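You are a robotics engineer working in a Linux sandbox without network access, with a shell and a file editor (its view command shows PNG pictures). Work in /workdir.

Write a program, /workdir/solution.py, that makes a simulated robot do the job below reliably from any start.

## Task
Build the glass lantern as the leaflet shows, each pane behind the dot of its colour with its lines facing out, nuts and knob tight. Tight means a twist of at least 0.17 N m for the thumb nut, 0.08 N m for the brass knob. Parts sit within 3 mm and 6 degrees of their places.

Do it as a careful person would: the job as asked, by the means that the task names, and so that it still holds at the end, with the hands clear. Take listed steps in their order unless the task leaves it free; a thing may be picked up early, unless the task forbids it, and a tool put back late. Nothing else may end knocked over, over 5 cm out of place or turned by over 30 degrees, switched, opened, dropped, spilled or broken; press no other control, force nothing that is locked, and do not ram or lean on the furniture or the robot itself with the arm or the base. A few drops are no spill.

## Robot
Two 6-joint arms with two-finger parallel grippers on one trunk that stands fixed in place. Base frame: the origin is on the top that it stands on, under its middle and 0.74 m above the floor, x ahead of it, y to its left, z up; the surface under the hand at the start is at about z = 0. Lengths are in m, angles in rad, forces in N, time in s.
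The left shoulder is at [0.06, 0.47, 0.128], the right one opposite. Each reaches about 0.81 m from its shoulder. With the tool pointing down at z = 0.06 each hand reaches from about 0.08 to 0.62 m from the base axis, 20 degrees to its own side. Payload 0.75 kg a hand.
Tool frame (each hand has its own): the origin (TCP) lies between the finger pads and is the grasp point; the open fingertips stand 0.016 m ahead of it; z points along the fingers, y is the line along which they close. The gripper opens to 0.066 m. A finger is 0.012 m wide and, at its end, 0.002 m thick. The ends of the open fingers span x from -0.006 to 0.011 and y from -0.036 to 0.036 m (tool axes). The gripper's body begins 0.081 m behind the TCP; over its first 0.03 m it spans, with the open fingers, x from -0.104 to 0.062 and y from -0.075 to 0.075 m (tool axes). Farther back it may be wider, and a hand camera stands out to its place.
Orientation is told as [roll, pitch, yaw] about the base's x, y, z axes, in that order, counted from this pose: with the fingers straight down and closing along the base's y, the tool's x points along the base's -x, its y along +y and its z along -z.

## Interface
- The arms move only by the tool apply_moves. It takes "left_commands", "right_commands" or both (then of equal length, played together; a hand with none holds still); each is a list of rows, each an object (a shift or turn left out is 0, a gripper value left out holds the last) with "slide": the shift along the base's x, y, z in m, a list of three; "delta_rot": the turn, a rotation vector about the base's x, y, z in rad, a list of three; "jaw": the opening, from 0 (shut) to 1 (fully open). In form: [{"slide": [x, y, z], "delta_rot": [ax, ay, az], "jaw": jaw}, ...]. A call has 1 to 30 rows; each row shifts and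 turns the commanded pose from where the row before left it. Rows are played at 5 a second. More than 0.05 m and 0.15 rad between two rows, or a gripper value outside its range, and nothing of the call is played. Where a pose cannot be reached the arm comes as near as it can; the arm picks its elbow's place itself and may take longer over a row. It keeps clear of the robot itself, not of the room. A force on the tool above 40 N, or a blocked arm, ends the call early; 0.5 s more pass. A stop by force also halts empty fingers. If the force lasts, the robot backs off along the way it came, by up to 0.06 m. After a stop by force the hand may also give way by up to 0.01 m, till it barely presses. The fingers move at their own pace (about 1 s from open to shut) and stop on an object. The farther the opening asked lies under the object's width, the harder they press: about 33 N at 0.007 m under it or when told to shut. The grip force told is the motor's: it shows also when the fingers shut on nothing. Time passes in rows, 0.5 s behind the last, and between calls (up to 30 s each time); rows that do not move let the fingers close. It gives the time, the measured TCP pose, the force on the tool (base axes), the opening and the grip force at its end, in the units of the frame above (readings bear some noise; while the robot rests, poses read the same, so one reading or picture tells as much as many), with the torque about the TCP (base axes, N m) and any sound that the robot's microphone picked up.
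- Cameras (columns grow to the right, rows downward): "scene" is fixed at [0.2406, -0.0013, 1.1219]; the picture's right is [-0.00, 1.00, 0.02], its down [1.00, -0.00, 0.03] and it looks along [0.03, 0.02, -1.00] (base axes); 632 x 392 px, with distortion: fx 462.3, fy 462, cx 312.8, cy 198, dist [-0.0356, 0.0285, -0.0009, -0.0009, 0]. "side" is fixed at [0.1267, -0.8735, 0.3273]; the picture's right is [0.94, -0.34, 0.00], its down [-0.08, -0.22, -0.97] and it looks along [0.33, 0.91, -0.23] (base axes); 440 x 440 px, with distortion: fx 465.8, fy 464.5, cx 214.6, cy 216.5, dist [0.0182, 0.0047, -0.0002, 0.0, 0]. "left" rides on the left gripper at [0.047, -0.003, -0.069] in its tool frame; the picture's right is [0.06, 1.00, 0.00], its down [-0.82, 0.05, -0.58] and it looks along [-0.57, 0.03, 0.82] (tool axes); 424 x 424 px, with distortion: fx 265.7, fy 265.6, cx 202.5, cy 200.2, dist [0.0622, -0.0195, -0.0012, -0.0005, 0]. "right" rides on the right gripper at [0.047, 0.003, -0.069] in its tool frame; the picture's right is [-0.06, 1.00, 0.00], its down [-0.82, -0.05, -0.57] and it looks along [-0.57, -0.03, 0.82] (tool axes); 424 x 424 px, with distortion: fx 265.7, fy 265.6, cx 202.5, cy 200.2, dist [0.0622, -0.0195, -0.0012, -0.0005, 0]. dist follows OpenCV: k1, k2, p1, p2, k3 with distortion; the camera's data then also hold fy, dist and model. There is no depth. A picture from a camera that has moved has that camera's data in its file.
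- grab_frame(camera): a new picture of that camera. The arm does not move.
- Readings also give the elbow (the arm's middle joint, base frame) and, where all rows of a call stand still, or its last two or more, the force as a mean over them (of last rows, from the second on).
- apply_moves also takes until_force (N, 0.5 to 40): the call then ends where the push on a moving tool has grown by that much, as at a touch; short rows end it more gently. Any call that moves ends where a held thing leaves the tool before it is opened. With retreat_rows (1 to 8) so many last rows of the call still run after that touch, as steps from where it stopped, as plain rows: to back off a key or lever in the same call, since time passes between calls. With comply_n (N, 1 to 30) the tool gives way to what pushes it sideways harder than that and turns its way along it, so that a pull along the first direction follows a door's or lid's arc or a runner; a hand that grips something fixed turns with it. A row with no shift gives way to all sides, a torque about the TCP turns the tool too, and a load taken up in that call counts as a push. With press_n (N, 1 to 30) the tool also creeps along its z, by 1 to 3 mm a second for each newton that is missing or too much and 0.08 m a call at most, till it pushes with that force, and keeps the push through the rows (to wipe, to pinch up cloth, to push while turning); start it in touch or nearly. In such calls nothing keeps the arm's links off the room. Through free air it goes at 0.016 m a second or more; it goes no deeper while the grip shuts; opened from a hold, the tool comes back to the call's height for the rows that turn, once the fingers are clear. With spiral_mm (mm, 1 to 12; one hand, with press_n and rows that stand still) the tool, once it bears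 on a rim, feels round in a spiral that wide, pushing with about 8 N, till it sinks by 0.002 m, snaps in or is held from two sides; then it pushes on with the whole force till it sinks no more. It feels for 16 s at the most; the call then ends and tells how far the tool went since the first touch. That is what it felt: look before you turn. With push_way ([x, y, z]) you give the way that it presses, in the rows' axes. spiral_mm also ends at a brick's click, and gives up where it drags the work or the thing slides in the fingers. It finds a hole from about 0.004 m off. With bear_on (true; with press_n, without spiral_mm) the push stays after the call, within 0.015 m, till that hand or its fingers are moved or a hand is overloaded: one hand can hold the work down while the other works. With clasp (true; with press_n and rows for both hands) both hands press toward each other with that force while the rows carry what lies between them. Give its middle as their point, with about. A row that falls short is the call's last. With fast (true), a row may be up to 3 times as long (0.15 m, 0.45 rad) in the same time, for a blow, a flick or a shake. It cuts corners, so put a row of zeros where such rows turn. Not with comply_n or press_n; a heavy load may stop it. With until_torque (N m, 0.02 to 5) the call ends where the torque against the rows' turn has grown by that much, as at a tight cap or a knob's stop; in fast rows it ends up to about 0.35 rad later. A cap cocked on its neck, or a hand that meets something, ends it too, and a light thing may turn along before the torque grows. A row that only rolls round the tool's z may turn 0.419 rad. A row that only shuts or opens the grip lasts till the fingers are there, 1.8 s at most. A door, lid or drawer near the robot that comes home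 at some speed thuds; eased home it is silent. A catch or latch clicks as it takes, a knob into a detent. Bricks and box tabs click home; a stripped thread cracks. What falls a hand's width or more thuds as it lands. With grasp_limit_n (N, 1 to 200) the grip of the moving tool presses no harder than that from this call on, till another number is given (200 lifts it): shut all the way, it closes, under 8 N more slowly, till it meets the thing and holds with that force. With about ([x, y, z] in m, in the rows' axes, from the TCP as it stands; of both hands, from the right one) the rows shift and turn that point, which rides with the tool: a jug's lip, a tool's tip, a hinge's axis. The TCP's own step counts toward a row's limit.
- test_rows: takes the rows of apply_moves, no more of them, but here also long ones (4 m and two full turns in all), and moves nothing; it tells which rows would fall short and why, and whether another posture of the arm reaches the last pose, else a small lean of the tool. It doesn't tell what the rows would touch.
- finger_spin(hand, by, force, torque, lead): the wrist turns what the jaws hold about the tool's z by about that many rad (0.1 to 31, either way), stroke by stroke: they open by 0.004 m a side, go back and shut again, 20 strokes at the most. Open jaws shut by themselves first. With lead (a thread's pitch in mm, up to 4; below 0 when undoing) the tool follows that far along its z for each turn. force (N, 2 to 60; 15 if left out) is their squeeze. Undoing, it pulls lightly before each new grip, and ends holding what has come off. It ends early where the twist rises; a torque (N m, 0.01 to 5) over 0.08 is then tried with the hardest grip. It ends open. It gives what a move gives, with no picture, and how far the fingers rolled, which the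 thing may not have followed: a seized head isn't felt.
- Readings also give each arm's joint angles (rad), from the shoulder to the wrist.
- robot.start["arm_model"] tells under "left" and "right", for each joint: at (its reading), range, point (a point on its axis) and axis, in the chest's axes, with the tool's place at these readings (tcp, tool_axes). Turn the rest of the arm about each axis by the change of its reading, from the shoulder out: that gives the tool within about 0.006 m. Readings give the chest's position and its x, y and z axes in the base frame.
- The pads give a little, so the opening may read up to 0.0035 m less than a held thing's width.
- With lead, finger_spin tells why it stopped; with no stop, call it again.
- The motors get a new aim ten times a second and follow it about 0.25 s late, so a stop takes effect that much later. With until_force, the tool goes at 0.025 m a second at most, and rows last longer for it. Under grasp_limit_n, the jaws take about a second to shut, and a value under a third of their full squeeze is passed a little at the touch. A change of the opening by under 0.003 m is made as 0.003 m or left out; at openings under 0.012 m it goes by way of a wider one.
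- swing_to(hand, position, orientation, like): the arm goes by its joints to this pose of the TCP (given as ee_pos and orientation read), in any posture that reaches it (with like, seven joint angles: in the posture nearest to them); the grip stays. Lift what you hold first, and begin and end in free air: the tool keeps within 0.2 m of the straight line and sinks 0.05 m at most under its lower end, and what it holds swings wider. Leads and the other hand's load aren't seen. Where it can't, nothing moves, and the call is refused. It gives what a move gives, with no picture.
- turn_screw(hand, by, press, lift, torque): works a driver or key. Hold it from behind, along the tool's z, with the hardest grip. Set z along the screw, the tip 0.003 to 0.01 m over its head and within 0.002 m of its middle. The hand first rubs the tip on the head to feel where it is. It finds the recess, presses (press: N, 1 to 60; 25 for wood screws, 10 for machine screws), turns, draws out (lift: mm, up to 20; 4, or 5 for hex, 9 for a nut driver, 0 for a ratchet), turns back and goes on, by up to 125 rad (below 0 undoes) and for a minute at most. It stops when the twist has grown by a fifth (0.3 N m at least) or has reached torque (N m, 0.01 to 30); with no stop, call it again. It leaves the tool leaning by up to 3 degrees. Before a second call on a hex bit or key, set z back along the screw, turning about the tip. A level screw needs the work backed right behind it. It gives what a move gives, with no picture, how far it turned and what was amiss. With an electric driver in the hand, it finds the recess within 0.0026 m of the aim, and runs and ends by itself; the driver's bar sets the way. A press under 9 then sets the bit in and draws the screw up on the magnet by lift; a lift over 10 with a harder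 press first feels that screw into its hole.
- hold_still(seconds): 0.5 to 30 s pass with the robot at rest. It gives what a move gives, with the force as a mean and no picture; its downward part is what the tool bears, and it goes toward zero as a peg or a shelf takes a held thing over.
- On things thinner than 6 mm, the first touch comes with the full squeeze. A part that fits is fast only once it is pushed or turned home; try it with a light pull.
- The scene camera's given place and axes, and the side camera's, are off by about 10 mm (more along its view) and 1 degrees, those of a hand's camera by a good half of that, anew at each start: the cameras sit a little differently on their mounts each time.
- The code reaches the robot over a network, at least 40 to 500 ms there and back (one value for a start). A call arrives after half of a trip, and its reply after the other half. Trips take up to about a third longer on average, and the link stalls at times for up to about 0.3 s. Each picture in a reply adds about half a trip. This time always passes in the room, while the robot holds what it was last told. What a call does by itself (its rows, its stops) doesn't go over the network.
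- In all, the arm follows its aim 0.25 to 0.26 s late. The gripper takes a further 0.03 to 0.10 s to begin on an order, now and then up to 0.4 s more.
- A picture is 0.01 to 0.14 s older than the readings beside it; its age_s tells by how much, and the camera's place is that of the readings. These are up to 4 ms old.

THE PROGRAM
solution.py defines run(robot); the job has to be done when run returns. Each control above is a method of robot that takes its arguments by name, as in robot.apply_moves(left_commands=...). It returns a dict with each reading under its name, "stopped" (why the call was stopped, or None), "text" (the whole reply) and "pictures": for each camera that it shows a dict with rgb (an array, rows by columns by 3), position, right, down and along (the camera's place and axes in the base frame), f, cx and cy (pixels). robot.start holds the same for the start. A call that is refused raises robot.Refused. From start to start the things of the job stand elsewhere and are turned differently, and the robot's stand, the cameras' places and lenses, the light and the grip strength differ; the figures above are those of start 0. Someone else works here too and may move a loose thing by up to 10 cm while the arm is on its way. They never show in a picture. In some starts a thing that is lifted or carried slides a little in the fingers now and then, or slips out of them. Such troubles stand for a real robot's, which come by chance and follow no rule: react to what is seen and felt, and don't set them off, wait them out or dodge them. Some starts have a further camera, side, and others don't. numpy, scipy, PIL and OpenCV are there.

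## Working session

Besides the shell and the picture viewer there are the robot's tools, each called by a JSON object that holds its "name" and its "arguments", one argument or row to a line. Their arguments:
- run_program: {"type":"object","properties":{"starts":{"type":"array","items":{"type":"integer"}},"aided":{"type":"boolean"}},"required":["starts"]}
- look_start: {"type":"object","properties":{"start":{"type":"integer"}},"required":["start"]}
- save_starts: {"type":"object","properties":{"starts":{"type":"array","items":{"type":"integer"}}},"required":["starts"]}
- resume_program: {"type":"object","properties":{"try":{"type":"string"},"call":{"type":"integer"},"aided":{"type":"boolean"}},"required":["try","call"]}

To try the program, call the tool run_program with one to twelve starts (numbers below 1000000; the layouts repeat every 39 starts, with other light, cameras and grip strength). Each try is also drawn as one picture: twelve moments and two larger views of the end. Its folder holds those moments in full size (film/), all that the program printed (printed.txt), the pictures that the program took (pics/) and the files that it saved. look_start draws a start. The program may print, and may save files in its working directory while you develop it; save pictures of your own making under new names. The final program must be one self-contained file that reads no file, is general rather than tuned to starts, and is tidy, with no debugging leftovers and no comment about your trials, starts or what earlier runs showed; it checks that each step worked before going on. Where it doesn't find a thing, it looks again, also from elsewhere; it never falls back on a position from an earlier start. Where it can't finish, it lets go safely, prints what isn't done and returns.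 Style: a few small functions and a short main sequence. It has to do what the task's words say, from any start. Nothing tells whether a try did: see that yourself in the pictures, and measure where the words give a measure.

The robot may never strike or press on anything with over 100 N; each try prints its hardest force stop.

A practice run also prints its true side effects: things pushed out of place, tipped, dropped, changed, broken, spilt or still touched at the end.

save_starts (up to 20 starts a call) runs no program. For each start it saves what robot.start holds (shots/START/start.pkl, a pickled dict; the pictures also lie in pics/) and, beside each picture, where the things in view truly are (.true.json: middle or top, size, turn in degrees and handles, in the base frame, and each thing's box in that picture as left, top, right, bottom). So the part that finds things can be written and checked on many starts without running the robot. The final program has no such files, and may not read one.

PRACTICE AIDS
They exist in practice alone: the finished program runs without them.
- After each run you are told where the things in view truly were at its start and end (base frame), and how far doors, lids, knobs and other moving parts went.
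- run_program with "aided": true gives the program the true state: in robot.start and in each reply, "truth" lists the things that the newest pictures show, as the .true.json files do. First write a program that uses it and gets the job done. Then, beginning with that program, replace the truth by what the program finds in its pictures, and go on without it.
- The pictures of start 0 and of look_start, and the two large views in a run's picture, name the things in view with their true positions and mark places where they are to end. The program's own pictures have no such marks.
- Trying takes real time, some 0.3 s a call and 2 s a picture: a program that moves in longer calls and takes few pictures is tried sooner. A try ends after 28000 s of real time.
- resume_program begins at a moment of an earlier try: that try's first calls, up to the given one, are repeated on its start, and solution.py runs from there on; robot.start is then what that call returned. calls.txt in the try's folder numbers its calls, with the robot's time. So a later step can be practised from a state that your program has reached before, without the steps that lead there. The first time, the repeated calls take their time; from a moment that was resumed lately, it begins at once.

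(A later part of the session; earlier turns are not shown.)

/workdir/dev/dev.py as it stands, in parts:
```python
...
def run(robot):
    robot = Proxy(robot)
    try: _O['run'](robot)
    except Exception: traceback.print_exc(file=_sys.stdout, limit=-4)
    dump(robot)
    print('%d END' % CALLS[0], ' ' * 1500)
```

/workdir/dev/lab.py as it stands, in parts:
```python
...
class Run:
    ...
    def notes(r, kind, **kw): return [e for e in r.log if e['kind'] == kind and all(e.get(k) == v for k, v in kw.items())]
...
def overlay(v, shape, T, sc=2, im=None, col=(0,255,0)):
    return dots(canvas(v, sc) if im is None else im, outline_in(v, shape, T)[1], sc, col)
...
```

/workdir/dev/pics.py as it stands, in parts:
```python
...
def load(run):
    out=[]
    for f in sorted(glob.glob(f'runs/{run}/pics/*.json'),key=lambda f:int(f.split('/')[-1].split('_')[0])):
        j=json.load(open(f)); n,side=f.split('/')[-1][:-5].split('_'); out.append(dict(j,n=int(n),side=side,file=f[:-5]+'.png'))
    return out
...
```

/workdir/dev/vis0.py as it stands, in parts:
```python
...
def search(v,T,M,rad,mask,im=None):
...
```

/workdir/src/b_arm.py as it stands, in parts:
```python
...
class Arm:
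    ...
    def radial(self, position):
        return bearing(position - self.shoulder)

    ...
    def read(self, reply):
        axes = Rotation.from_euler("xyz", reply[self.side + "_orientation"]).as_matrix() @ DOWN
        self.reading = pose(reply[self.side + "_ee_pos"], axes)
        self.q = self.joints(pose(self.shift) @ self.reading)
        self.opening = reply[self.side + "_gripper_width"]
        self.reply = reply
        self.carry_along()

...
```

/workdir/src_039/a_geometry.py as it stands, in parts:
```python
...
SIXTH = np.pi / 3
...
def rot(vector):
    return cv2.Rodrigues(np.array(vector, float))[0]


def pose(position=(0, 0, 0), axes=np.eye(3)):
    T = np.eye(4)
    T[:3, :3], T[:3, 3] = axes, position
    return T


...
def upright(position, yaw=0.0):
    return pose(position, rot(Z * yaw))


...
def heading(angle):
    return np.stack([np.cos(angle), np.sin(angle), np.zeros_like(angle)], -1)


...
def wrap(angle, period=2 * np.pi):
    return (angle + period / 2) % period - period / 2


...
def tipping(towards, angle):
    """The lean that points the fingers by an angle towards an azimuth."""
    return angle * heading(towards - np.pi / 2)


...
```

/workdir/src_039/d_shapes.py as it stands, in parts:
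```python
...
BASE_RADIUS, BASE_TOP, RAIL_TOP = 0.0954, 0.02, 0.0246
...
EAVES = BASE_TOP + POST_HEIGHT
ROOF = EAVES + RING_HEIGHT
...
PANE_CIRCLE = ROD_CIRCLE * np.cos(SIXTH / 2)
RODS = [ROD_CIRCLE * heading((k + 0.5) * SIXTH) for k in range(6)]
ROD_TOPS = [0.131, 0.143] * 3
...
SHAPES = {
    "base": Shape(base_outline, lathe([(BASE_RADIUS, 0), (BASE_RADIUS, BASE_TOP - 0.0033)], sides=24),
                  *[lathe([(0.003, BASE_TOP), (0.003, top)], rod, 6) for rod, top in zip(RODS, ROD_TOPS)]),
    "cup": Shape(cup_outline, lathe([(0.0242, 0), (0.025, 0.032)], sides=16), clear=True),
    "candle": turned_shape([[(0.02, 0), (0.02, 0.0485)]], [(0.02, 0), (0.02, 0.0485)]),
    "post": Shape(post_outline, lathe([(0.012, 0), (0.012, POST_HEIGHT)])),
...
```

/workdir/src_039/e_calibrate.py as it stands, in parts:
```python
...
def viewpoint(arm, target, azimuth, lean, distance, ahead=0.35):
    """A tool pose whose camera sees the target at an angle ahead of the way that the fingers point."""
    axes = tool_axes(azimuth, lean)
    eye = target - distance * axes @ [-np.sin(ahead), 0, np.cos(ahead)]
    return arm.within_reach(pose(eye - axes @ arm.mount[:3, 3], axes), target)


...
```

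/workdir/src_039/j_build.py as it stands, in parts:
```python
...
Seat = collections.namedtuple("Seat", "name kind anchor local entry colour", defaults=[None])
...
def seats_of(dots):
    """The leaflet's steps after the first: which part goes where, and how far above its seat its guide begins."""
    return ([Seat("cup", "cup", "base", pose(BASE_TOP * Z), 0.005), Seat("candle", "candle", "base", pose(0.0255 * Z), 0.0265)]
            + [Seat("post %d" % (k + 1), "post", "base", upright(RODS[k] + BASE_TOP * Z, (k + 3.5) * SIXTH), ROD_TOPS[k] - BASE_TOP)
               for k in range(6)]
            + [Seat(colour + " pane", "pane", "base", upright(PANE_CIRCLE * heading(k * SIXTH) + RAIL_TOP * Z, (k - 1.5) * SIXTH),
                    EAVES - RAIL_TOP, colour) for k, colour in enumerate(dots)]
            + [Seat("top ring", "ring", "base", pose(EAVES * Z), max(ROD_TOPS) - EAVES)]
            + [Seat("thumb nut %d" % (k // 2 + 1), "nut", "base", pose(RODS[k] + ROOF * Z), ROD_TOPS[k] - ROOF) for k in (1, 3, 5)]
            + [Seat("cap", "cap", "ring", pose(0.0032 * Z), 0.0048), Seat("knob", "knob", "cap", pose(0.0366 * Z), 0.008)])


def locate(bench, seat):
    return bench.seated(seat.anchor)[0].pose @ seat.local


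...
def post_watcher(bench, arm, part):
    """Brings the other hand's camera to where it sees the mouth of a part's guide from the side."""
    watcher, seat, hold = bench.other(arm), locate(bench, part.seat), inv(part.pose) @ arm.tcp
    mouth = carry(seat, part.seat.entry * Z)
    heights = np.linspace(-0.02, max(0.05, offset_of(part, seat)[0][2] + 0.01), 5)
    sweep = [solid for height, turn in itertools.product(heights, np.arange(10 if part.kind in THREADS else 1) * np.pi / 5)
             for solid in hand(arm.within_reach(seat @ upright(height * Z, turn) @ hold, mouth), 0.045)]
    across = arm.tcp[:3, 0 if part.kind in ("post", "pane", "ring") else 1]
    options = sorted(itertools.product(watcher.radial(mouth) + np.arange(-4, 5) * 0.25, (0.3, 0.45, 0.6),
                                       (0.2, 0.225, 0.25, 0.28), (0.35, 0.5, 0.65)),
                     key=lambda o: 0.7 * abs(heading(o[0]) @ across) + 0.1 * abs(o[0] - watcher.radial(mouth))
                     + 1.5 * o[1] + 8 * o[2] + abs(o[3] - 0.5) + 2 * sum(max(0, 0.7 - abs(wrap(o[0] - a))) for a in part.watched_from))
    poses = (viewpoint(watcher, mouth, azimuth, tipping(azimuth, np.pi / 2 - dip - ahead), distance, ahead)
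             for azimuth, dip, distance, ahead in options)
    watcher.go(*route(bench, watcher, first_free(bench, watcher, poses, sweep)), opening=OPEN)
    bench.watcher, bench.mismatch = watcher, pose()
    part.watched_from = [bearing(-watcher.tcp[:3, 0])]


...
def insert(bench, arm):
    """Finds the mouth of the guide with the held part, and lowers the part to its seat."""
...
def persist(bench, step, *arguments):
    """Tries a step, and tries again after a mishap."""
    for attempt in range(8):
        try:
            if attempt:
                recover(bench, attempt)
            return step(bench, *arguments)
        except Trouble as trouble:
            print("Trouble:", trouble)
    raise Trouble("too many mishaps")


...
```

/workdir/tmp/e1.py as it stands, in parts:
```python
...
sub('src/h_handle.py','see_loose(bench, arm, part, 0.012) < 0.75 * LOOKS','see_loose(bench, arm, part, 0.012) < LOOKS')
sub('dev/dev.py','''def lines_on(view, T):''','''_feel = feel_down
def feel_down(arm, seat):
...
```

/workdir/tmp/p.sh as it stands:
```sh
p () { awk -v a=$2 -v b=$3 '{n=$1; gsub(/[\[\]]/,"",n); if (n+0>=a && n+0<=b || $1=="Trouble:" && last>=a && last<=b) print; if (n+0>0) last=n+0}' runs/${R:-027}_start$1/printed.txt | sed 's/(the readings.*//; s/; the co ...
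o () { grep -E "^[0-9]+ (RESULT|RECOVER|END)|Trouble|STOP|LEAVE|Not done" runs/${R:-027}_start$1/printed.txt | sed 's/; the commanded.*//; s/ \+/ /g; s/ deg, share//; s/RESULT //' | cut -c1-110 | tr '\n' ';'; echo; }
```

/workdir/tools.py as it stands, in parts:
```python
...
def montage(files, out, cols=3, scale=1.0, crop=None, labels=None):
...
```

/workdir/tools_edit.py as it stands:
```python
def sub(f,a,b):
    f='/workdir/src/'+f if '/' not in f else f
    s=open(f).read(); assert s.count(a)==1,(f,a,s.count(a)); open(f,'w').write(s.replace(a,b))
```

View /workdir/runs/039_start215/film.png

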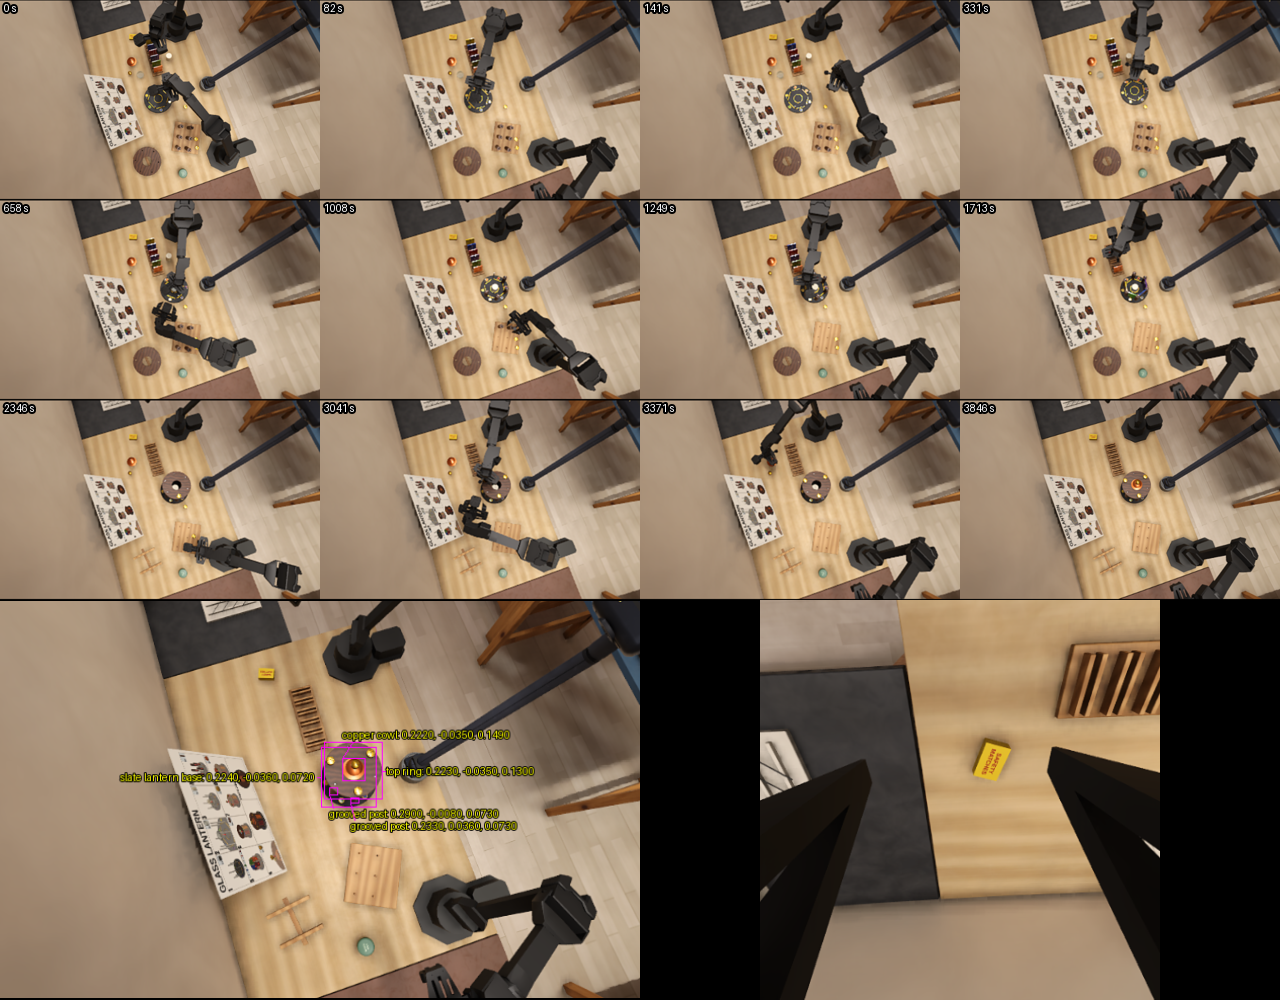

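```bash
cd /workdir; for s in 210 211 212 215 216 218 219; do echo "== $s"; grep -E "STOCK|Trouble" runs/039_start$s/printed.txt | sed 's/; the commanded.*//; s/ \+/ /g; s/complete [0-9]*s//' | cut -c1-190; done; . tmp/p.sh; export R=039; W=140 p 215 800 815; W=140 p 219 991 1017
```

```text
== 210
100 STOCK  ring(524,311,13) cap(388,-300,0) candle(446,-106,0) cup(79,-174,-1) nut(190,294,13) nut(188,235,14) nut(178,168,14) knob(479,-313,0)
213 STOCK  ring(524,311,13) cap(387,-299,0) candle(445,-107,0) cup(79,-174,0) nut(190,295,14) nut(189,235,13) nut(178,168,13) knob(478,-313,0)
Trouble: the nut is no longer where it was seen
1276 STOCK  cap(387,-300,0) nut(187,232,14) knob(478,-313,0)
Trouble: stopped in row 7 (left hand): the held thing left the tool
1359 STOCK  cap(388,-300,0) nut(187,232,13) knob(478,-313,0)
== 211
103 STOCK  ring(569,308,13) cap(607,-357,-2) candle(298,-448,-1) cup(124,-76,1) nut(200,239,14) nut(212,297,12) nut(225,356,13) knob(480,-356,-2)
269 STOCK  ring(569,308,12) cap(607,-357,-2) candle(297,-449,-1) cup(109,-190,0) nut(212,298,14) nut(200,239,14) nut(224,356,12) knob(480,-357,-2)
Trouble: the candle is no longer as it was seen
369 STOCK  ring(570,309,13) cap(607,-357,-2) candle(259,-404,0) nut(212,298,13) nut(200,239,14) nut(225,356,13) knob(480,-357,-3)
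== 212
100 STOCK  ring(472,434,15) cap(551,-332,1) candle(141,-339,0) cup(428,-25,0) nut(196,189,12) nut(191,259,13) nut(176,315,13) knob(522,-241,0)
213 STOCK  ring(473,435,15) cap(551,-331,0) candle(141,-338,0) cup(428,-25,0) nut(176,315,12) nut(196,189,13) nut(192,260,14) knob(523,-241,0)
Trouble: the cup is no longer as it was seen
287 STOCK  ring(473,435,15) cap(551,-332,0) candle(141,-338,0) cup(427,62,0) nut(196,189,13) nut(176,315,13) nut(192,259,13) knob(523,-241,0)
== 215
103 STOCK  ring(538,357,13) cap(447,-318,0) candle(191,-262,0) cup(418,-201,0) nut(194,101,1) nut(200,322,13) nut(213,376,14) knob(484,-237,0)
249 STOCK  ring(538,357,12) cap(446,-317,0) candle(190,-262,0) cup(417,-200,0) nut(211,376,12) nut(200,323,16) nut(193,102,0) knob(483,-237,0)
Trouble: stopped in row 9 (right hand): the held thing left the tool
886 STOCK  ring(537,356,11) cap(446,-317,0) nut(210,376,11) nut(198,323,14) nut(192,103,0) knob(483,-236,0)
Trouble: the nut is no longer where it was seen
1311 STOCK  cap(446,-317,0) nut(207,301,13) nut(193,102,0) knob(483,-236,0)
== 216
101 STOCK  ring(439,322,15) cap(489,-422,-1) candle(412,-468,-2) cup(109,-130,0) nut(157,263,13) nut(154,312,14) nut(156,192,13) knob(362,-385,0)
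231 STOCK  ring(440,322,16) cap(489,-422,-2) candle(412,-467,-2) cup(110,-130,-1) nut(157,263,13) nut(154,312,14) nut(157,192,16) knob(362,-385,0)
Trouble: the knob is no longer as it was seen
1504 STOCK  knob(374,-438,-3)
== 218
100 STOCK  ring(515,376,18) cap(465,-84,0) candle(416,-369,0) cup(107,-139,0) nut(172,208,13) nut(210,294,15) nut(229,351,15) knob(409,-207,-2)
228 STOCK  ring(514,376,18) cap(465,-83,1) candle(417,-369,2) cup(106,-140,1) nut(172,209,14) nut(228,352,16) nut(210,295,14) knob(410,-206,1)
Trouble: the nut is no longer as it was seen
879 STOCK  cap(466,-83,0) nut(172,210,15) nut(258,297,16) nut(209,295,15) knob(407,-205,0)
Trouble: stopped in row 6 (left hand): the held thing left the tool
965 STOCK  cap(465,-83,0) nut(174,209,13) nut(209,296,15) nut(259,297,15) knob(407,-207,-1)
== 219
100 STOCK  ring(607,343,17) cap(390,-110,0) candle(168,-178,0) cup(449,37,0) nut(218,363,14) nut(177,250,14) nut(197,307,14) knob(518,-348,0)
214 STOCK  ring(607,344,17) cap(390,-110,0) candle(168,-178,0) cup(449,37,0) nut(217,363,14) nut(197,307,14) nut(177,250,14) knob(518,-348,0)
Trouble: the cup is no longer as it was seen
289 STOCK  ring(606,344,17) cap(390,-111,0) candle(168,-178,0) cup(401,123,0) nut(217,363,14) nut(177,250,14) nut(197,307,14) knob(518,-347,0)
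Trouble: no free way for the left arm
1088 STOCK  cap(390,-110,0) nut(216,364,14) nut(108,-203,0) knob(518,-347,0)
 801 _lines/fetch pane 0.76 n[80] -0.1 -3.1 -2.6 0 0 0
 801 LINES 0.683 facing 87
 801 plan pane red right cost 0.37 lean 0.00 q5 0.67 -> -1.17 (0.3s)
 803 loose/take pane 0.73 n[72] -0.1 0.1 -1.4 0 0 0.5
 806 loose/close_in pane 0.71 n[70] 0.7 0 -0.7 0 0 0.2
 809 loose/close_in pane 0.80 n[69] -0.6 -0.1 2.1 0 0 0
 812 loose/close_in pane 0.72 n[70] 0.1 -0.2 0 0 0 -0.9
 813 grip pane opening 0.0052 off 1.0 0.7 1.6 
 [814] STOP apply_moves stopped in row 9 (right hand): the held thing left the tool
Trouble: stopped in row 9 (right hand): the held thing left the tool
814 RECOVER
 991 TIGHT True push 0 did 0.27/4.83 moved 0 -0.1 0.1 w 22.4 M 32 43
 996 M leave 0.93/102 L 0.89/354 off 0.2 -0.1 -0.2 0 tilt 0 0 | part 0.7 0.7 -1.2
996 RESULT thumb nut 1 [ 0.2 -0.1 -0.2] 0 deg, share 0.93
996 ---- thumb nut 2
 996 plan none nut
 996 plan none nut
 996 plan nut left cost 0.76 lean 0.24 q5 -0.06 -> 2.22 (1.2s)
 996 plan none nut
 996 plan nut left cost 1.71 lean 0.46 q5 -0.04 -> 1.68 (1.1s)
 996 plan nut right cost 0.91 lean 0.00 q5 -2.24 -> -0.01 (0.2s)
 996 plan none nut
 996 plan none nut
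 996 plan nut left cost 1.45 lean 0.46 q5 -0.04 -> 2.54 (0.2s)
 996 plan nut right cost 0.43 lean 0.00 q5 0.34 -> -0.01 (0.2s)
 996 plan nut left cost 0.62 lean 0.24 q5 -0.06 -> -1.14 (1.1s)
 996 plan none nut
 996 plan none nut
 996 plan none nut
 999 loose/take nut 0.98 n[41] 0 0.4 -3.6 0 0 0
 1001 loose/close_in nut 0.97 n[41] 0.1 0.2 0.5 0 0 0
 1004 loose/close_in nut 0.78 n[41] -0.1 0 0.6 0 0 0
 1005 grip nut opening 0.0224 off -0.4 -0.1 1.2 
 1009 held/set_down nut 0.94 n[32] 0.1 -0.4 1.4 -0.7 -0.4 0
 1014 FEEL True -1.1 0.8 -1.8 -1.5 -0.2 -0.5 [ -0.5 -28.6 2.2]
 1017 loose/set_down nut 0.97 n[41] -0.2 0.1 1.7 0 0 0
1017 SHIFTED nut [0.198 0.307] [ 0.109 -0.203]
 1017 plan nut right cost 0.43 lean 0.00 q5 0.35 -> -0.01 (0.2s)
Trouble: no free way for the left arm
1017 RECOVER
```

```bash
cd /workdir; cat > tmp/a.py <<'E'
import pickle, re, collections, numpy as np
for s in range(210,220):
    G=pickle.load(open(f'runs/039_start{s}/log.pkl','rb')); C=collections.Counter(); big=0
    for n,name,kw,q in G['replies']:
        for line in q['text'].splitlines():
            if re.search('sound|heard|micro|thud|crack|click',line): C[line.strip()[:90]]+=1; print(s,n,line[:120]) if sum(C.values())<4 else 0
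    print(s,sum(C.values()))
E
./py tmp/a.py; cat src/*.py > tmp/all.py; python3 - <<'E'
import ast,re
src=open('/workdir/tmp/all.py').read(); t=ast.parse(src)
names=set()
for n in ast.walk(t):
    if isinstance(n,(ast.FunctionDef,ast.ClassDef)): names.add(n.name)
for n in t.body:
    if isinstance(n,ast.Assign):
        for x in ast.walk(n.targets[0]):
            if isinstance(x,ast.Name): names.add(x.id)
print([n for n in names if len(re.findall(r'\b'+n+r'\b',src))<2])
print(max(len(l) for l in src.splitlines()), sum(len(l)>130 for l in src.splitlines()))
attrs=set(re.findall(r'self\.(\w+)',src)); print([a for a in attrs if len(re.findall(r'\.'+a+r'\b',src))<2])
E
```

```text
210 0
211 0
212 0
213 0
214 0
215 0
216 0
217 0
218 0
219 0
[]
135 5
['frames', 'rays']
```

```bash
cd /workdir; cat src/c_vision.py src/e_calibrate.py
```

```text
# ---------------------------------------------------------------- pictures

def camera_pose(picture):
    axes = np.array([picture["right"], picture["down"], picture["along"]]).T
    return pose(picture["position"], Rotation.from_matrix(axes).as_matrix())


def sample(image, uv):
    uv = uv.astype(np.float32)
    return cv2.remap(image, uv[..., 0], uv[..., 1], cv2.INTER_CUBIC, borderMode=cv2.BORDER_REPLICATE)


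def grain_of(image, faint):
    """How clearly an edge runs through each pixel, as a vector at twice the angle of its normal."""
    smooth = np.log(cv2.GaussianBlur(image.clip(0), (0, 0), 0.7) + 40)
    gx, gy = (cv2.Sobel(smooth, cv2.CV_32F, *order) for order in ((1, 0), (0, 1)))
    xx, yy, xy = (cv2.transform(a * b, np.ones((1, 3))) for a, b in ((gx, gx), (gy, gy), (gx, gy)))
    return np.dstack([xx - yy, 2 * xy]) / (xx + yy + faint)[..., None]


def tint_of(rgb):
    """Red over green, green over blue, and brightness, as logarithms."""
    return np.log(rgb.clip(0) + 12) @ np.array([[1, 0, 0], [-1, 1, 1], [0, -1, 0]], np.float32)


class View:
    """A picture with its lens, its camera's pose and, in the camera's frame, the fingers that hide some of it."""

    def __init__(self, picture):
        self.rgb = picture["rgb"]
        self.focal = np.array([picture["f"], picture.get("fy", picture["f"])])
        self.centre = np.array([picture["cx"], picture["cy"]])
        self.distortion = np.array(picture.get("dist", np.zeros(5)), float)
        self.pose = camera_pose(picture)
        self.blinds = []

    @property
    def image(self):
        return self.rgb.astype(np.float32)

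    def project(self, points):
        p = carry(inv(self.pose), points)
        x, y = np.moveaxis(p[..., :2] / np.maximum(p[..., 2:], 1e-3), -1, 0).clip(-3, 3)
        k1, k2, p1, p2, k3 = self.distortion
        r = np.minimum(x * x + y * y, 2)
        bulge = 1 + r * (k1 + r * (k2 + r * k3))
        return self.centre + self.focal * np.stack([x * bulge + 2 * p1 * x * y + p2 * (r + 2 * x * x),
                                                    y * bulge + 2 * p2 * x * y + p1 * (r + 2 * y * y)], -1)

    def rays(self, uv):
        flat = cv2.undistortPoints(((uv - self.centre) / self.focal).reshape(-1, 1, 2), np.eye(3), self.distortion)
        return np.c_[flat.reshape(-1, 2), np.ones(len(flat))] @ self.pose[:3, :3].T

    def grain(self):
        return cv2.GaussianBlur(grain_of(self.image, 0.1), (0, 0), 1.2)

    def unhidden(self):
        """A mask of the pixels that the blinds leave free."""
        height, width = self.rgb.shape[:2]
        uv = np.stack(np.meshgrid(np.arange(2.0, width, 4), np.arange(2.0, height, 4)), -1)
        free = self.shows(self.pose[:3, 3] + self.rays(uv)).reshape(uv.shape[:2]).astype(np.float32)
        return cv2.resize(cv2.erode(free, np.ones((3, 3))), (width, height))

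    def frames(self, uv):
        return ((uv > 3) & (uv < np.array(self.rgb.shape[1::-1]) - 4)).all(-1)

    def shows(self, points, others=()):
        seen, local = self.frames(self.project(points)), carry(inv(self.pose), points)
        for solid in self.blinds:
            seen[seen] = ~solid.hides(local[seen], 0 * Z, 0.0015)
        for solid in others:
            seen[seen] = ~solid.hides(points[seen], self.pose[:3, 3], 0.0005)
        return seen


# An outline is an array with a row for each point on an edge: the point, the edge's direction, a direction
# across it, and whether the picture gets brighter (1) or darker (-1) that way, or may do either (0).

def circle(radius, height, count, change=0, at=np.zeros(3)):
    angles = (np.arange(count) + 0.5) * 2 * np.pi / count
    out = heading(angles)
    return np.c_[at + radius * out + height * Z, heading(angles + np.pi / 2), out, np.full(count, change)]


def segment(a, b, across, count, change=0):
    a, b = np.array(a, float), np.array(b, float)
    share = (np.arange(count)[:, None] + 0.5) / count
    return np.c_[a + share * (b - a), np.tile(np.r_[(b - a) / norm(b - a), across, change], (count, 1))]


def flanks(profile, eye, count, change=0, at=np.zeros(3)):
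    """The silhouette of a body of revolution."""
    lines, eye = [np.zeros((0, 10))], eye - at
    for (r0, z0), (r1, z1) in zip(profile, profile[1:]):
        cosine = (r0 + (r1 - r0) * (eye[2] - z0) / (z1 - z0 + 1e-9)) / (norm(eye[:2]) + 1e-9)
        for side in (1, -1) if abs(cosine) < 1 else ():
            out = heading(bearing(eye) + side * np.arccos(cosine))
            lines.append(segment(at + r0 * out + z0 * Z, at + r1 * out + z1 * Z, out, count, change))
    return np.vstack(lines)


def outline_in(view, shape, T, others=()):
    """What a view shows of a shape's outline at a pose: points, pixels, normals and brightness changes."""
    eye = carry(inv(T), view.pose[:3, 3])
    outline = shape.outline(eye)
    for solid in () if shape.clear else shape.solids:
        outline = outline[~solid.hides(outline[:, :3], eye, -0.0002)]
    outline = outline[view.shows(carry(T, outline[:, :3]), others)]
    points = carry(T, outline[:, :3])
    uv = view.project(points)
    along, across = (view.project(points + 1e-4 * outline[:, i:i + 3] @ T[:3, :3].T) - uv for i in (3, 6))
    normal = along[:, ::-1] * [1, -1] / (norm(along, axis=1, keepdims=True) + 1e-12)
    normal *= np.where((normal * across).sum(1) < 0, -1, 1)[:, None]
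    spread = norm(along, axis=1) * norm(points - view.pose[:3, 3], axis=1) > 0.12e-4 * view.focal[0]
    return points[spread], uv[spread], normal[spread], outline[spread, 9]


def nearest_edges(view, uv, normal, change, span):
    """For each pixel, how far along its normal the likeliest edge lies, and how clear that edge is."""
    steps = np.arange(-span - 1, span + 1.01, 0.5)
    image, line = view.image, uv[:, None] + steps[:, None] * normal[:, None]
    profile = sum(sample(image, line + side * normal[:, None, ::-1] * [1, -1]) for side in (-1, 0, 1)) / 3
    slope = profile[:, 2:] - profile[:, :-2]
    strength = norm(slope, axis=2) * (change[:, None] * slope.sum(2) >= 0)
    strength *= 100 / (profile[:, 1:-1].max(2).clip(0) + 40)
    before, peak, after, steps = strength[:, :-2], strength[:, 1:-1], strength[:, 2:], steps[2:-2]
    score = np.minimum(peak, 25) * ((peak >= before) & (peak > after)) * np.exp(-(steps / span) ** 2)
    best = np.arange(len(uv)), score.argmax(1)
    bend = np.minimum(before[best] - 2 * peak[best] + after[best], -1e-6)
    clarity = np.clip((peak[best] - 3) / 12, 0, 1) * (score[best] > 0)
    return (steps[best[1]] + 0.25 * (before[best] - after[best]) / bend) * (clarity > 0), clarity


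# A body is a list of parts or views that move as one, with the expected error along and about a frame's axes.
Body = collections.namedtuple("Body", "things frame freedom")
FIXED = 1e-5


def edge_terms(view, part, bodies, others, span):
    """For each point seen of a part's outline: how the bodies' motions shift it, and the nearest edge."""
    points, uv, normal, change = outline_in(view, part.shape, part.pose, others)
    if not len(points):
        return np.zeros((0, 6 * len(bodies) + 2))
    pull = np.stack([((view.project(points + 1e-5 * axis) - uv) * normal).sum(1) / 1e-5 for axis in (X, Y, Z)], 1)
    slopes = [((part in things) - (view in things)) * slope @ frame[:3, :3]
              for things, frame, _ in bodies for slope in (pull, np.cross(points - frame[:3, 3], pull))]
    return np.column_stack(slopes + list(nearest_edges(view, uv, normal, change, span)))


def adjust(views, parts, bodies, spans=(8, 5, 3, 2, 2), others=()):
    """Moves the bodies till the parts' outlines lie on the edges in the views.

    Gives for each part how well each of its points has met an edge, and the information matrix."""
    prior = np.diag(np.concatenate([body.freedom for body in bodies]) ** -2)
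    bodies, x = list(bodies), np.zeros(len(prior))
    for span in spans:
        solids = {part: part.solids for part in parts} if len(parts) > 1 else {}
        screens = [[solid for other in solids if other is not part for solid in solids[other]] for part in parts]
        terms = [np.vstack([edge_terms(view, part, bodies, screen + list(others), span) for view in views])
                 for part, screen in zip(parts, screens)]
        rows = np.vstack(terms)
        J, offset, clarity, dx = rows[:, :-2], rows[:, -2], rows[:, -1], 0 * x
        for _ in range(4):
            weight = 2 * clarity / (1 + (3 * (offset - J @ dx) / span) ** 2) ** 2
            information = J.T @ (J * weight[:, None]) + prior
            dx = np.linalg.solve(information, J.T @ (weight * offset) - prior @ x)
        x += dx
        for index, (body, step) in enumerate(zip(bodies, dx.reshape(-1, 6))):
            bodies[index] = body._replace(frame=body.frame @ motion(step))
            for thing in body.things:
                thing.pose = bodies[index].frame @ inv(body.frame) @ thing.pose
    return [(np.abs(rows[:, -2] - rows[:, :-2] @ dx) < 1) * np.sqrt(rows[:, -1]) for rows in terms], information


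def share_of(hits):
    return hits.sum() / max(len(hits), 10)


def fit(views, part, T, freedom, frame=None, spans=(8, 5, 3, 2, 2), others=()):
    """The pose near T that fits a part to the views, the share of its outline found and the information matrix."""
    part = copy.copy(part)
    part.pose = T
    hits, information = adjust(views, [part], [Body([part], T if frame is None else frame, freedom)], spans, others)
    return part.pose, share_of(hits[0]), information


def scan(views, shape, T, reach, others=(), count=4):
    """The shifts of a pose, up to the reach along each axis, that put most of the outline on edges."""
    step = min(3 * norm(view.pose[:3, 3] - carry(T, shape.solids[0].middle)) / view.focal[0] for view in views)
    axes = [np.linspace(-r, r, 1 + 2 * min(int(r / step + 0.5), 16)) * (r > step / 2) for r in reach]
    shifts = np.stack(np.meshgrid(*axes, indexing="ij"), -1)
    score = np.zeros(shifts.shape[:3])
    for view in views:
        points, _, normal, _ = outline_in(view, shape, T, others)
        for point, (nx, ny) in list(zip(points, normal))[::1 + len(points) // 150]:
            u, v = np.moveaxis(view.project(point + shifts).round().astype(int), -1, 0)
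            grain = view.grain[v.clip(0, len(view.grain) - 1), u.clip(0, view.grain.shape[1] - 1)]
            score += grain @ [nx * nx - ny * ny, 2 * nx * ny]
    peaks = score == ndimage.maximum_filter(score, 3)
    return [pose(shift) @ T for shift in shifts[peaks][np.argsort(-score[peaks])[:count]]]


# ---------------------------------------------------------------- looking and calibrating

Sighting = collections.namedtuple("Sighting", "view seen weight place")


def hand_view(arm, picture):
    """The view of a hand's camera, at its true pose."""
    view = View(picture)
    view.told, view.reading = view.pose, arm.reading
    arm.q = arm.joints(view.told @ inv(arm.bracket))
    arm.carry_along()
    view.pose = arm.tcp @ arm.mount
    view.blinds = fingers(inv(arm.mount), arm.opening)
    return view


def snap(arm):
    return hand_view(arm, arm.robot.grab_frame(camera=arm.side)["pictures"][arm.side])


def viewpoint(arm, target, azimuth, lean, distance, ahead=0.35):
    """A tool pose whose camera sees the target at an angle ahead of the way that the fingers point."""
    axes = tool_axes(azimuth, lean)
    eye = target - distance * axes @ [-np.sin(ahead), 0, np.cos(ahead)]
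    return arm.within_reach(pose(eye - axes @ arm.mount[:3, 3], axes), target)


def match_readings(arm):
    """Finds the camera's bracket and the steady shift between the readings and the places told with pictures."""
    views = [sighting.view for sighting in arm.sightings]
    terms = np.vstack([np.c_[view.reading[:3, :3], np.eye(3)] for view in views] + [0.1 * np.eye(6)[3:]])
    sums = np.concatenate([(view.told - view.reading)[:3, 3] for view in views] + [np.zeros(3)])
    place, arm.shift = np.linalg.lstsq(terms, sums, rcond=None)[0].reshape(2, 3)
    axes = Rotation.from_matrix([(inv(view.reading) @ view.told)[:3, :3] for view in views]).mean()
    arm.bracket = pose(place, axes.as_matrix())


def calibrate(arms, places):
    """Solves for the joint offsets, the cameras' mounts and the places where the base has stood."""
    starts = [upright(T[:3, 3] * [1, 1, 0], bearing(T[:3, 0])) for T in places]
    spread = np.r_[np.tile([0.03] * 6 + [0.005] * 3 + [0.01] * 3, 2), np.tile([0.05, 0.05, 0.2], len(places))]
    joints = [[arm.joints(sighting.view.told @ inv(arm.bracket)) for sighting in arm.sightings] for arm in arms]

    def unpack(x):
        return x[:24].reshape(2, 2, 6), [T @ upright([a, b, 0], c) for T, (a, b, c) in zip(starts, x[24:].reshape(-1, 3))]

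    def misfit(x):
        errors, poses = unpack(x)
        return np.concatenate([x / spread] + [
            weight @ six_of(inv(arm.forward(q + offsets) @ arm.bracket @ motion(shift) @ seen) @ poses[place])
            for arm, (offsets, shift), angles in zip(arms, errors, joints)
            for q, (_, seen, weight, place) in zip(angles, arm.sightings)])

    errors, places[:] = unpack(least_squares(misfit, 0 * spread, x_scale=spread, loss="soft_l1", f_scale=2).x)
    for arm, (offsets, shift) in zip(arms, errors):
        arm.offsets, arm.mount = offsets, arm.bracket @ motion(shift)


def record_sighting(arm, view, T, information, place):
    floor = np.diag([2e-4] * 3 + [5e-4] * 3) ** 2
    weight = np.linalg.cholesky(inv(inv(information) + floor)).T
    arm.sightings.append(Sighting(view, inv(view.pose) @ T, weight, place))
    match_readings(arm)
```

```bash
cd /workdir; . tmp/p.sh; export R=039; W=140 p 210 1199 1205 | grep -v plan;  W=140 p 210 1276 1290 | grep -v plan; W=140 p 215 1234 1240 | grep -v plan; cat > tmp/a.py <<'E'
from dev.lab import *
F=[];ims=[]
for s,a,b in ((210,1199,1205),(215,1234,1240)):
    r=Run('039_start%d'%s)
    for f in r.notes('fit'):
        if a<=f['call']<=b:
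            v=Vw(r,f['view']); ims.append(overlay(v,SHAPES[f['what']],f['T'],1)); F.append('%d %d'%(s,f['call']))
print(r.replies[1240][2].keys()); print(r.replies[1239][2]['text'][-400:])
montage(ims,'tmp/m1.png',3,labels=F)
E
./py tmp/a.py
```

```text
 1199 M leave 0.90/102 L 0.86/274 off 0 0.3 -0.4 0 tilt 0 0 | part -0.2 -0.1 -0.8
1199 RESULT thumb nut 2 [ 0. 0.3 -0.4] 0 deg, share 0.90
1199 ---- thumb nut 3
 1202 loose/take nut 0.94 n[65] 0 -1.4 -1.9 0 0 0
 1205 loose/close_in nut 0.02 n[65] 0.7 0.3 0.2 0 0 0
 1205 grip nut opening 0.0470 off 1.6 -0.1 -20.7 
Trouble: the nut is no longer where it was seen
1205 RECOVER
 1276 LANTERN 0 0.5 0 0 0 0.4 1s
1276 STOCK complete 13s cap(387,-300,0) nut(187,232,14) knob(478,-313,0)
1276 ---- thumb nut 3
 1280 loose/take nut 0.87 n[64] 0.6 -2.1 -3.2 0 0 0
 1283 loose/close_in nut 0.78 n[64] 0.2 -0.5 -0.2 0 0 0
 1286 loose/close_in nut 0.82 n[64] -0.2 -0.5 -0.6 0 0 0
 1287 grip nut opening 0.0223 off 0.8 0.1 0.5 
 [1288] STOP apply_moves stopped in row 7 (left hand): the held thing left the tool
Trouble: stopped in row 7 (left hand): the held thing left the tool
1288 RECOVER
 1234 M leave 0.89/102 L 0.77/549 off -0.6 -0.2 -0.9 0 tilt 0 0 | part 0 -0.4 -1.8
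1234 RESULT thumb nut 1 [-0.6 -0.2 -0.9] 0 deg, share 0.89
1234 ---- thumb nut 2
 1237 loose/take nut 0.91 n[64] 0.6 -1.1 -2.8 0 0 0
 1240 loose/close_in nut 0.10 n[64] 0.1 1.5 0.5 0 0 0
 1240 grip nut opening 0.0473 off -0.7 -1.3 -21.7 
Trouble: the nut is no longer where it was seen
1240 RECOVER
dict_keys(['stopped', 'text', 'taken', 'pictures'])
 0.0]
right_ft_force: [-3.8, 1.8, -4.2]
right_wrist_torque: [0.0, -0.2, 0.04]
right_gripper_width: 0.066
right_finger_force: 0.0
right_joint angles: [-0.387, -0.485, 0.0, 1.862, -0.056, 1.782, -0.4]
right_elbow: [-0.0208, -0.437, 0.4211]
left joints allow a turn about the tool's z of: [2.967, -2.967]
chest position: [0.0, -0.0, 0.128]
chest axes: [[1.0, 0.0, 0.0], [0.0, 1.0, 0.0], [0.0, 0.0, 1.0]]
```

View /workdir/tmp/m1.png

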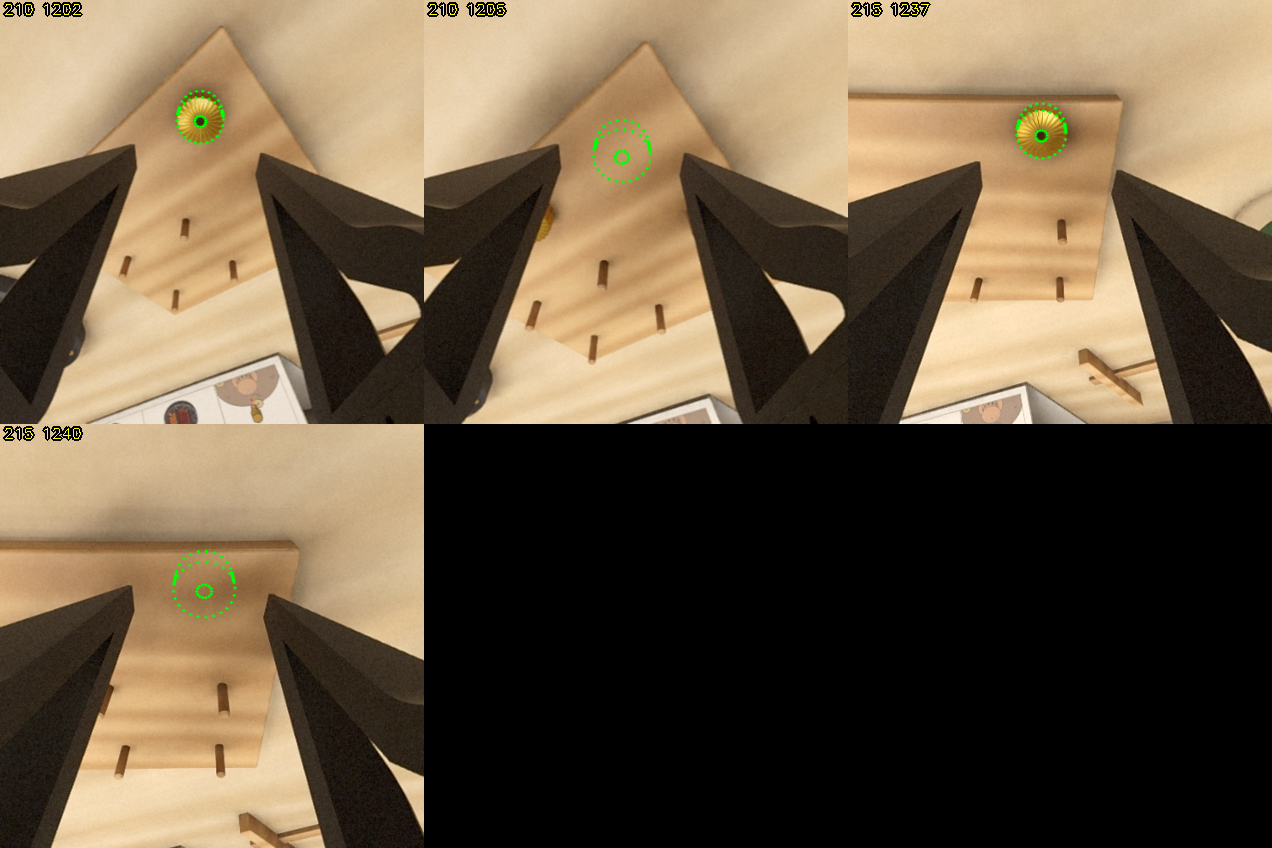

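```bash
cd /workdir; cat > tmp/e.py <<'E'
from tools_edit import sub
sub('src/j_build.py', '''    """Tries a step, and tries again after a mishap."""''', '''    """Tries a step, and tries again after a mishap or after pictures that gave nothing to work with."""''')
sub('src/j_build.py', '''        except Trouble as trouble:
            print("Trouble:", trouble)''', '''        except (Trouble, ValueError) as trouble:
            print("Trouble:", trouble)''')
sub('dev/dev.py', "' ' * 1500", "'-' * 1500")
E
./py tmp/e.py; awk 'length>130 {print FILENAME": "FNR": "$0}' src/*.py
```

```text
src/h_handle.py: 34:         return [(abs(lean) / 2, pose(handling.height * Z, rot(lean * pads) @ rot(np.pi / 2 * Y)) @ upright(-handling.depth * Z, side))
src/h_handle.py: 260:     cost = cost_of(spots) + 10 * (0.05 - room).clip(0) + 3 * (0.12 - headroom).clip(0) + 0.3 * norm(spots - part.pose[:3, 3], axis=1)
src/j_build.py: 14:             + [Seat("post %d" % (k + 1), "post", "base", upright(RODS[k] + BASE_TOP * Z, (k + 3.5) * SIXTH), ROD_TOPS[k] - BASE_TOP)
src/j_build.py: 19:             + [Seat("thumb nut %d" % (k // 2 + 1), "nut", "base", pose(RODS[k] + ROOF * Z), ROD_TOPS[k] - ROOF) for k in (1, 3, 5)]
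src/j_build.py: 85:                      + 1.5 * o[1] + 8 * o[2] + abs(o[3] - 0.5) + 2 * sum(max(0, 0.7 - abs(wrap(o[0] - a))) for a in part.watched_from))
```

```bash
cd /workdir; cat > tmp/e.py <<'E'
from tools_edit import sub
sub('src/h_handle.py', '''        return [(abs(lean) / 2, pose(handling.height * Z, rot(lean * pads) @ rot(np.pi / 2 * Y)) @ upright(-handling.depth * Z, side))
                for lean in np.arange(-3, 4) * 0.25 for side in sides]''',
'''        return [(abs(lean) / 2, pose(handling.height * Z, rot(lean * pads) @ rot(np.pi / 2 * Y))
                 @ upright(-handling.depth * Z, side)) for lean in np.arange(-3, 4) * 0.25 for side in sides]''')
sub('src/h_handle.py', '''    cost = cost_of(spots) + 10 * (0.05 - room).clip(0) + 3 * (0.12 - headroom).clip(0) + 0.3 * norm(spots - part.pose[:3, 3], axis=1)
''', '''    cost = cost_of(spots) + 10 * (0.05 - room).clip(0) + 3 * (0.12 - headroom).clip(0)
    cost += 0.3 * norm(spots - part.pose[:3, 3], axis=1)
''')
s=open('src/j_build.py').read()
a=s.index('    return ([Seat("cup"'); b=s.index('def locate(')
s=s[:a]+'''    posts = [Seat("post %d" % (k + 1), "post", "base", upright(RODS[k] + BASE_TOP * Z, (k + 3.5) * SIXTH),
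                  ROD_TOPS[k] - BASE_TOP) for k in range(6)]
    panes = [Seat(colour + " pane", "pane", "base", upright(PANE_CIRCLE * heading(k * SIXTH) + RAIL_TOP * Z, (k - 1.5) * SIXTH),
                  EAVES - RAIL_TOP, colour) for k, colour in enumerate(dots)]
    nuts = [Seat("thumb nut %d" % (k // 2 + 1), "nut", "base", pose(RODS[k] + ROOF * Z), ROD_TOPS[k] - ROOF) for k in (1, 3, 5)]
    return [Seat("cup", "cup", "base", pose(BASE_TOP * Z), 0.005),
            Seat("candle", "candle", "base", pose(0.0255 * Z), 0.0265),
            *posts,
            *panes,
            Seat("top ring", "ring", "base", pose(EAVES * Z), max(ROD_TOPS) - EAVES),
            *nuts,
            Seat("cap", "cap", "ring", pose(0.0032 * Z), 0.0048),
            Seat("knob", "knob", "cap", pose(0.0366 * Z), 0.008)]


'''+s[b:]
open('src/j_build.py','w').write(s)
sub('src/j_build.py', '''    options = sorted(itertools.product(watcher.radial(mouth) + np.arange(-4, 5) * 0.25, (0.3, 0.45, 0.6),
                                       (0.2, 0.225, 0.25, 0.28), (0.35, 0.5, 0.65)),
                     key=lambda o: 0.7 * abs(heading(o[0]) @ across) + 0.1 * abs(o[0] - watcher.radial(mouth))
                     + 1.5 * o[1] + 8 * o[2] + abs(o[3] - 0.5) + 2 * sum(max(0, 0.7 - abs(wrap(o[0] - a))) for a in part.watched_from))
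    poses = (viewpoint(watcher, mouth, azimuth, tipping(azimuth, np.pi / 2 - dip - ahead), distance, ahead)
             for azimuth, dip, distance, ahead in options)
''', '''
    def cost_of(option):
        azimuth, dip, distance, ahead = option
        stale = sum(max(0, 0.7 - abs(wrap(azimuth - earlier))) for earlier in part.watched_from)
        return (0.7 * abs(heading(azimuth) @ across) + 0.1 * abs(azimuth - watcher.radial(mouth))
                + 1.5 * dip + 8 * distance + abs(ahead - 0.5) + 2 * stale)

    options = itertools.product(watcher.radial(mouth) + np.arange(-4, 5) * 0.25, (0.3, 0.45, 0.6),
                                (0.2, 0.225, 0.25, 0.28), (0.35, 0.5, 0.65))
    poses = (viewpoint(watcher, mouth, azimuth, tipping(azimuth, np.pi / 2 - dip - ahead), distance, ahead)
             for azimuth, dip, distance, ahead in sorted(options, key=cost_of))
''')
E
./py tmp/e.py; cat src_039/*.py > tmp/old_sol.py; ./build.sh; cat > tmp/a.py <<'E'
import sys; sys.path.insert(0,'tmp')
import old_sol as o, solution as n, numpy as np
for a,b in zip(o.seats_of(o.COLOURS), n.seats_of(n.COLOURS)):
    assert a[:3]==b[:3] and np.allclose(a.local,b.local) and a[4:]==b[4:]
print(len(n.seats_of(n.COLOURS)))
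E
./py tmp/a.py; ./build.sh dev/hooks.py dev/dev.py; export OMP_NUM_THREADS=1; timeout 500 ./py tmp/dry.py 7 2>&1 | tail -3 | cut -c1-300; cp -r src src_040
```

```text
2143 solution.py
20
2357 solution.py
7 | 17s | missing {} | 0 SHIFTED nut  [0.231 0.134] [ 0.365 -0.01 ] | calls 821 rows 4892
```

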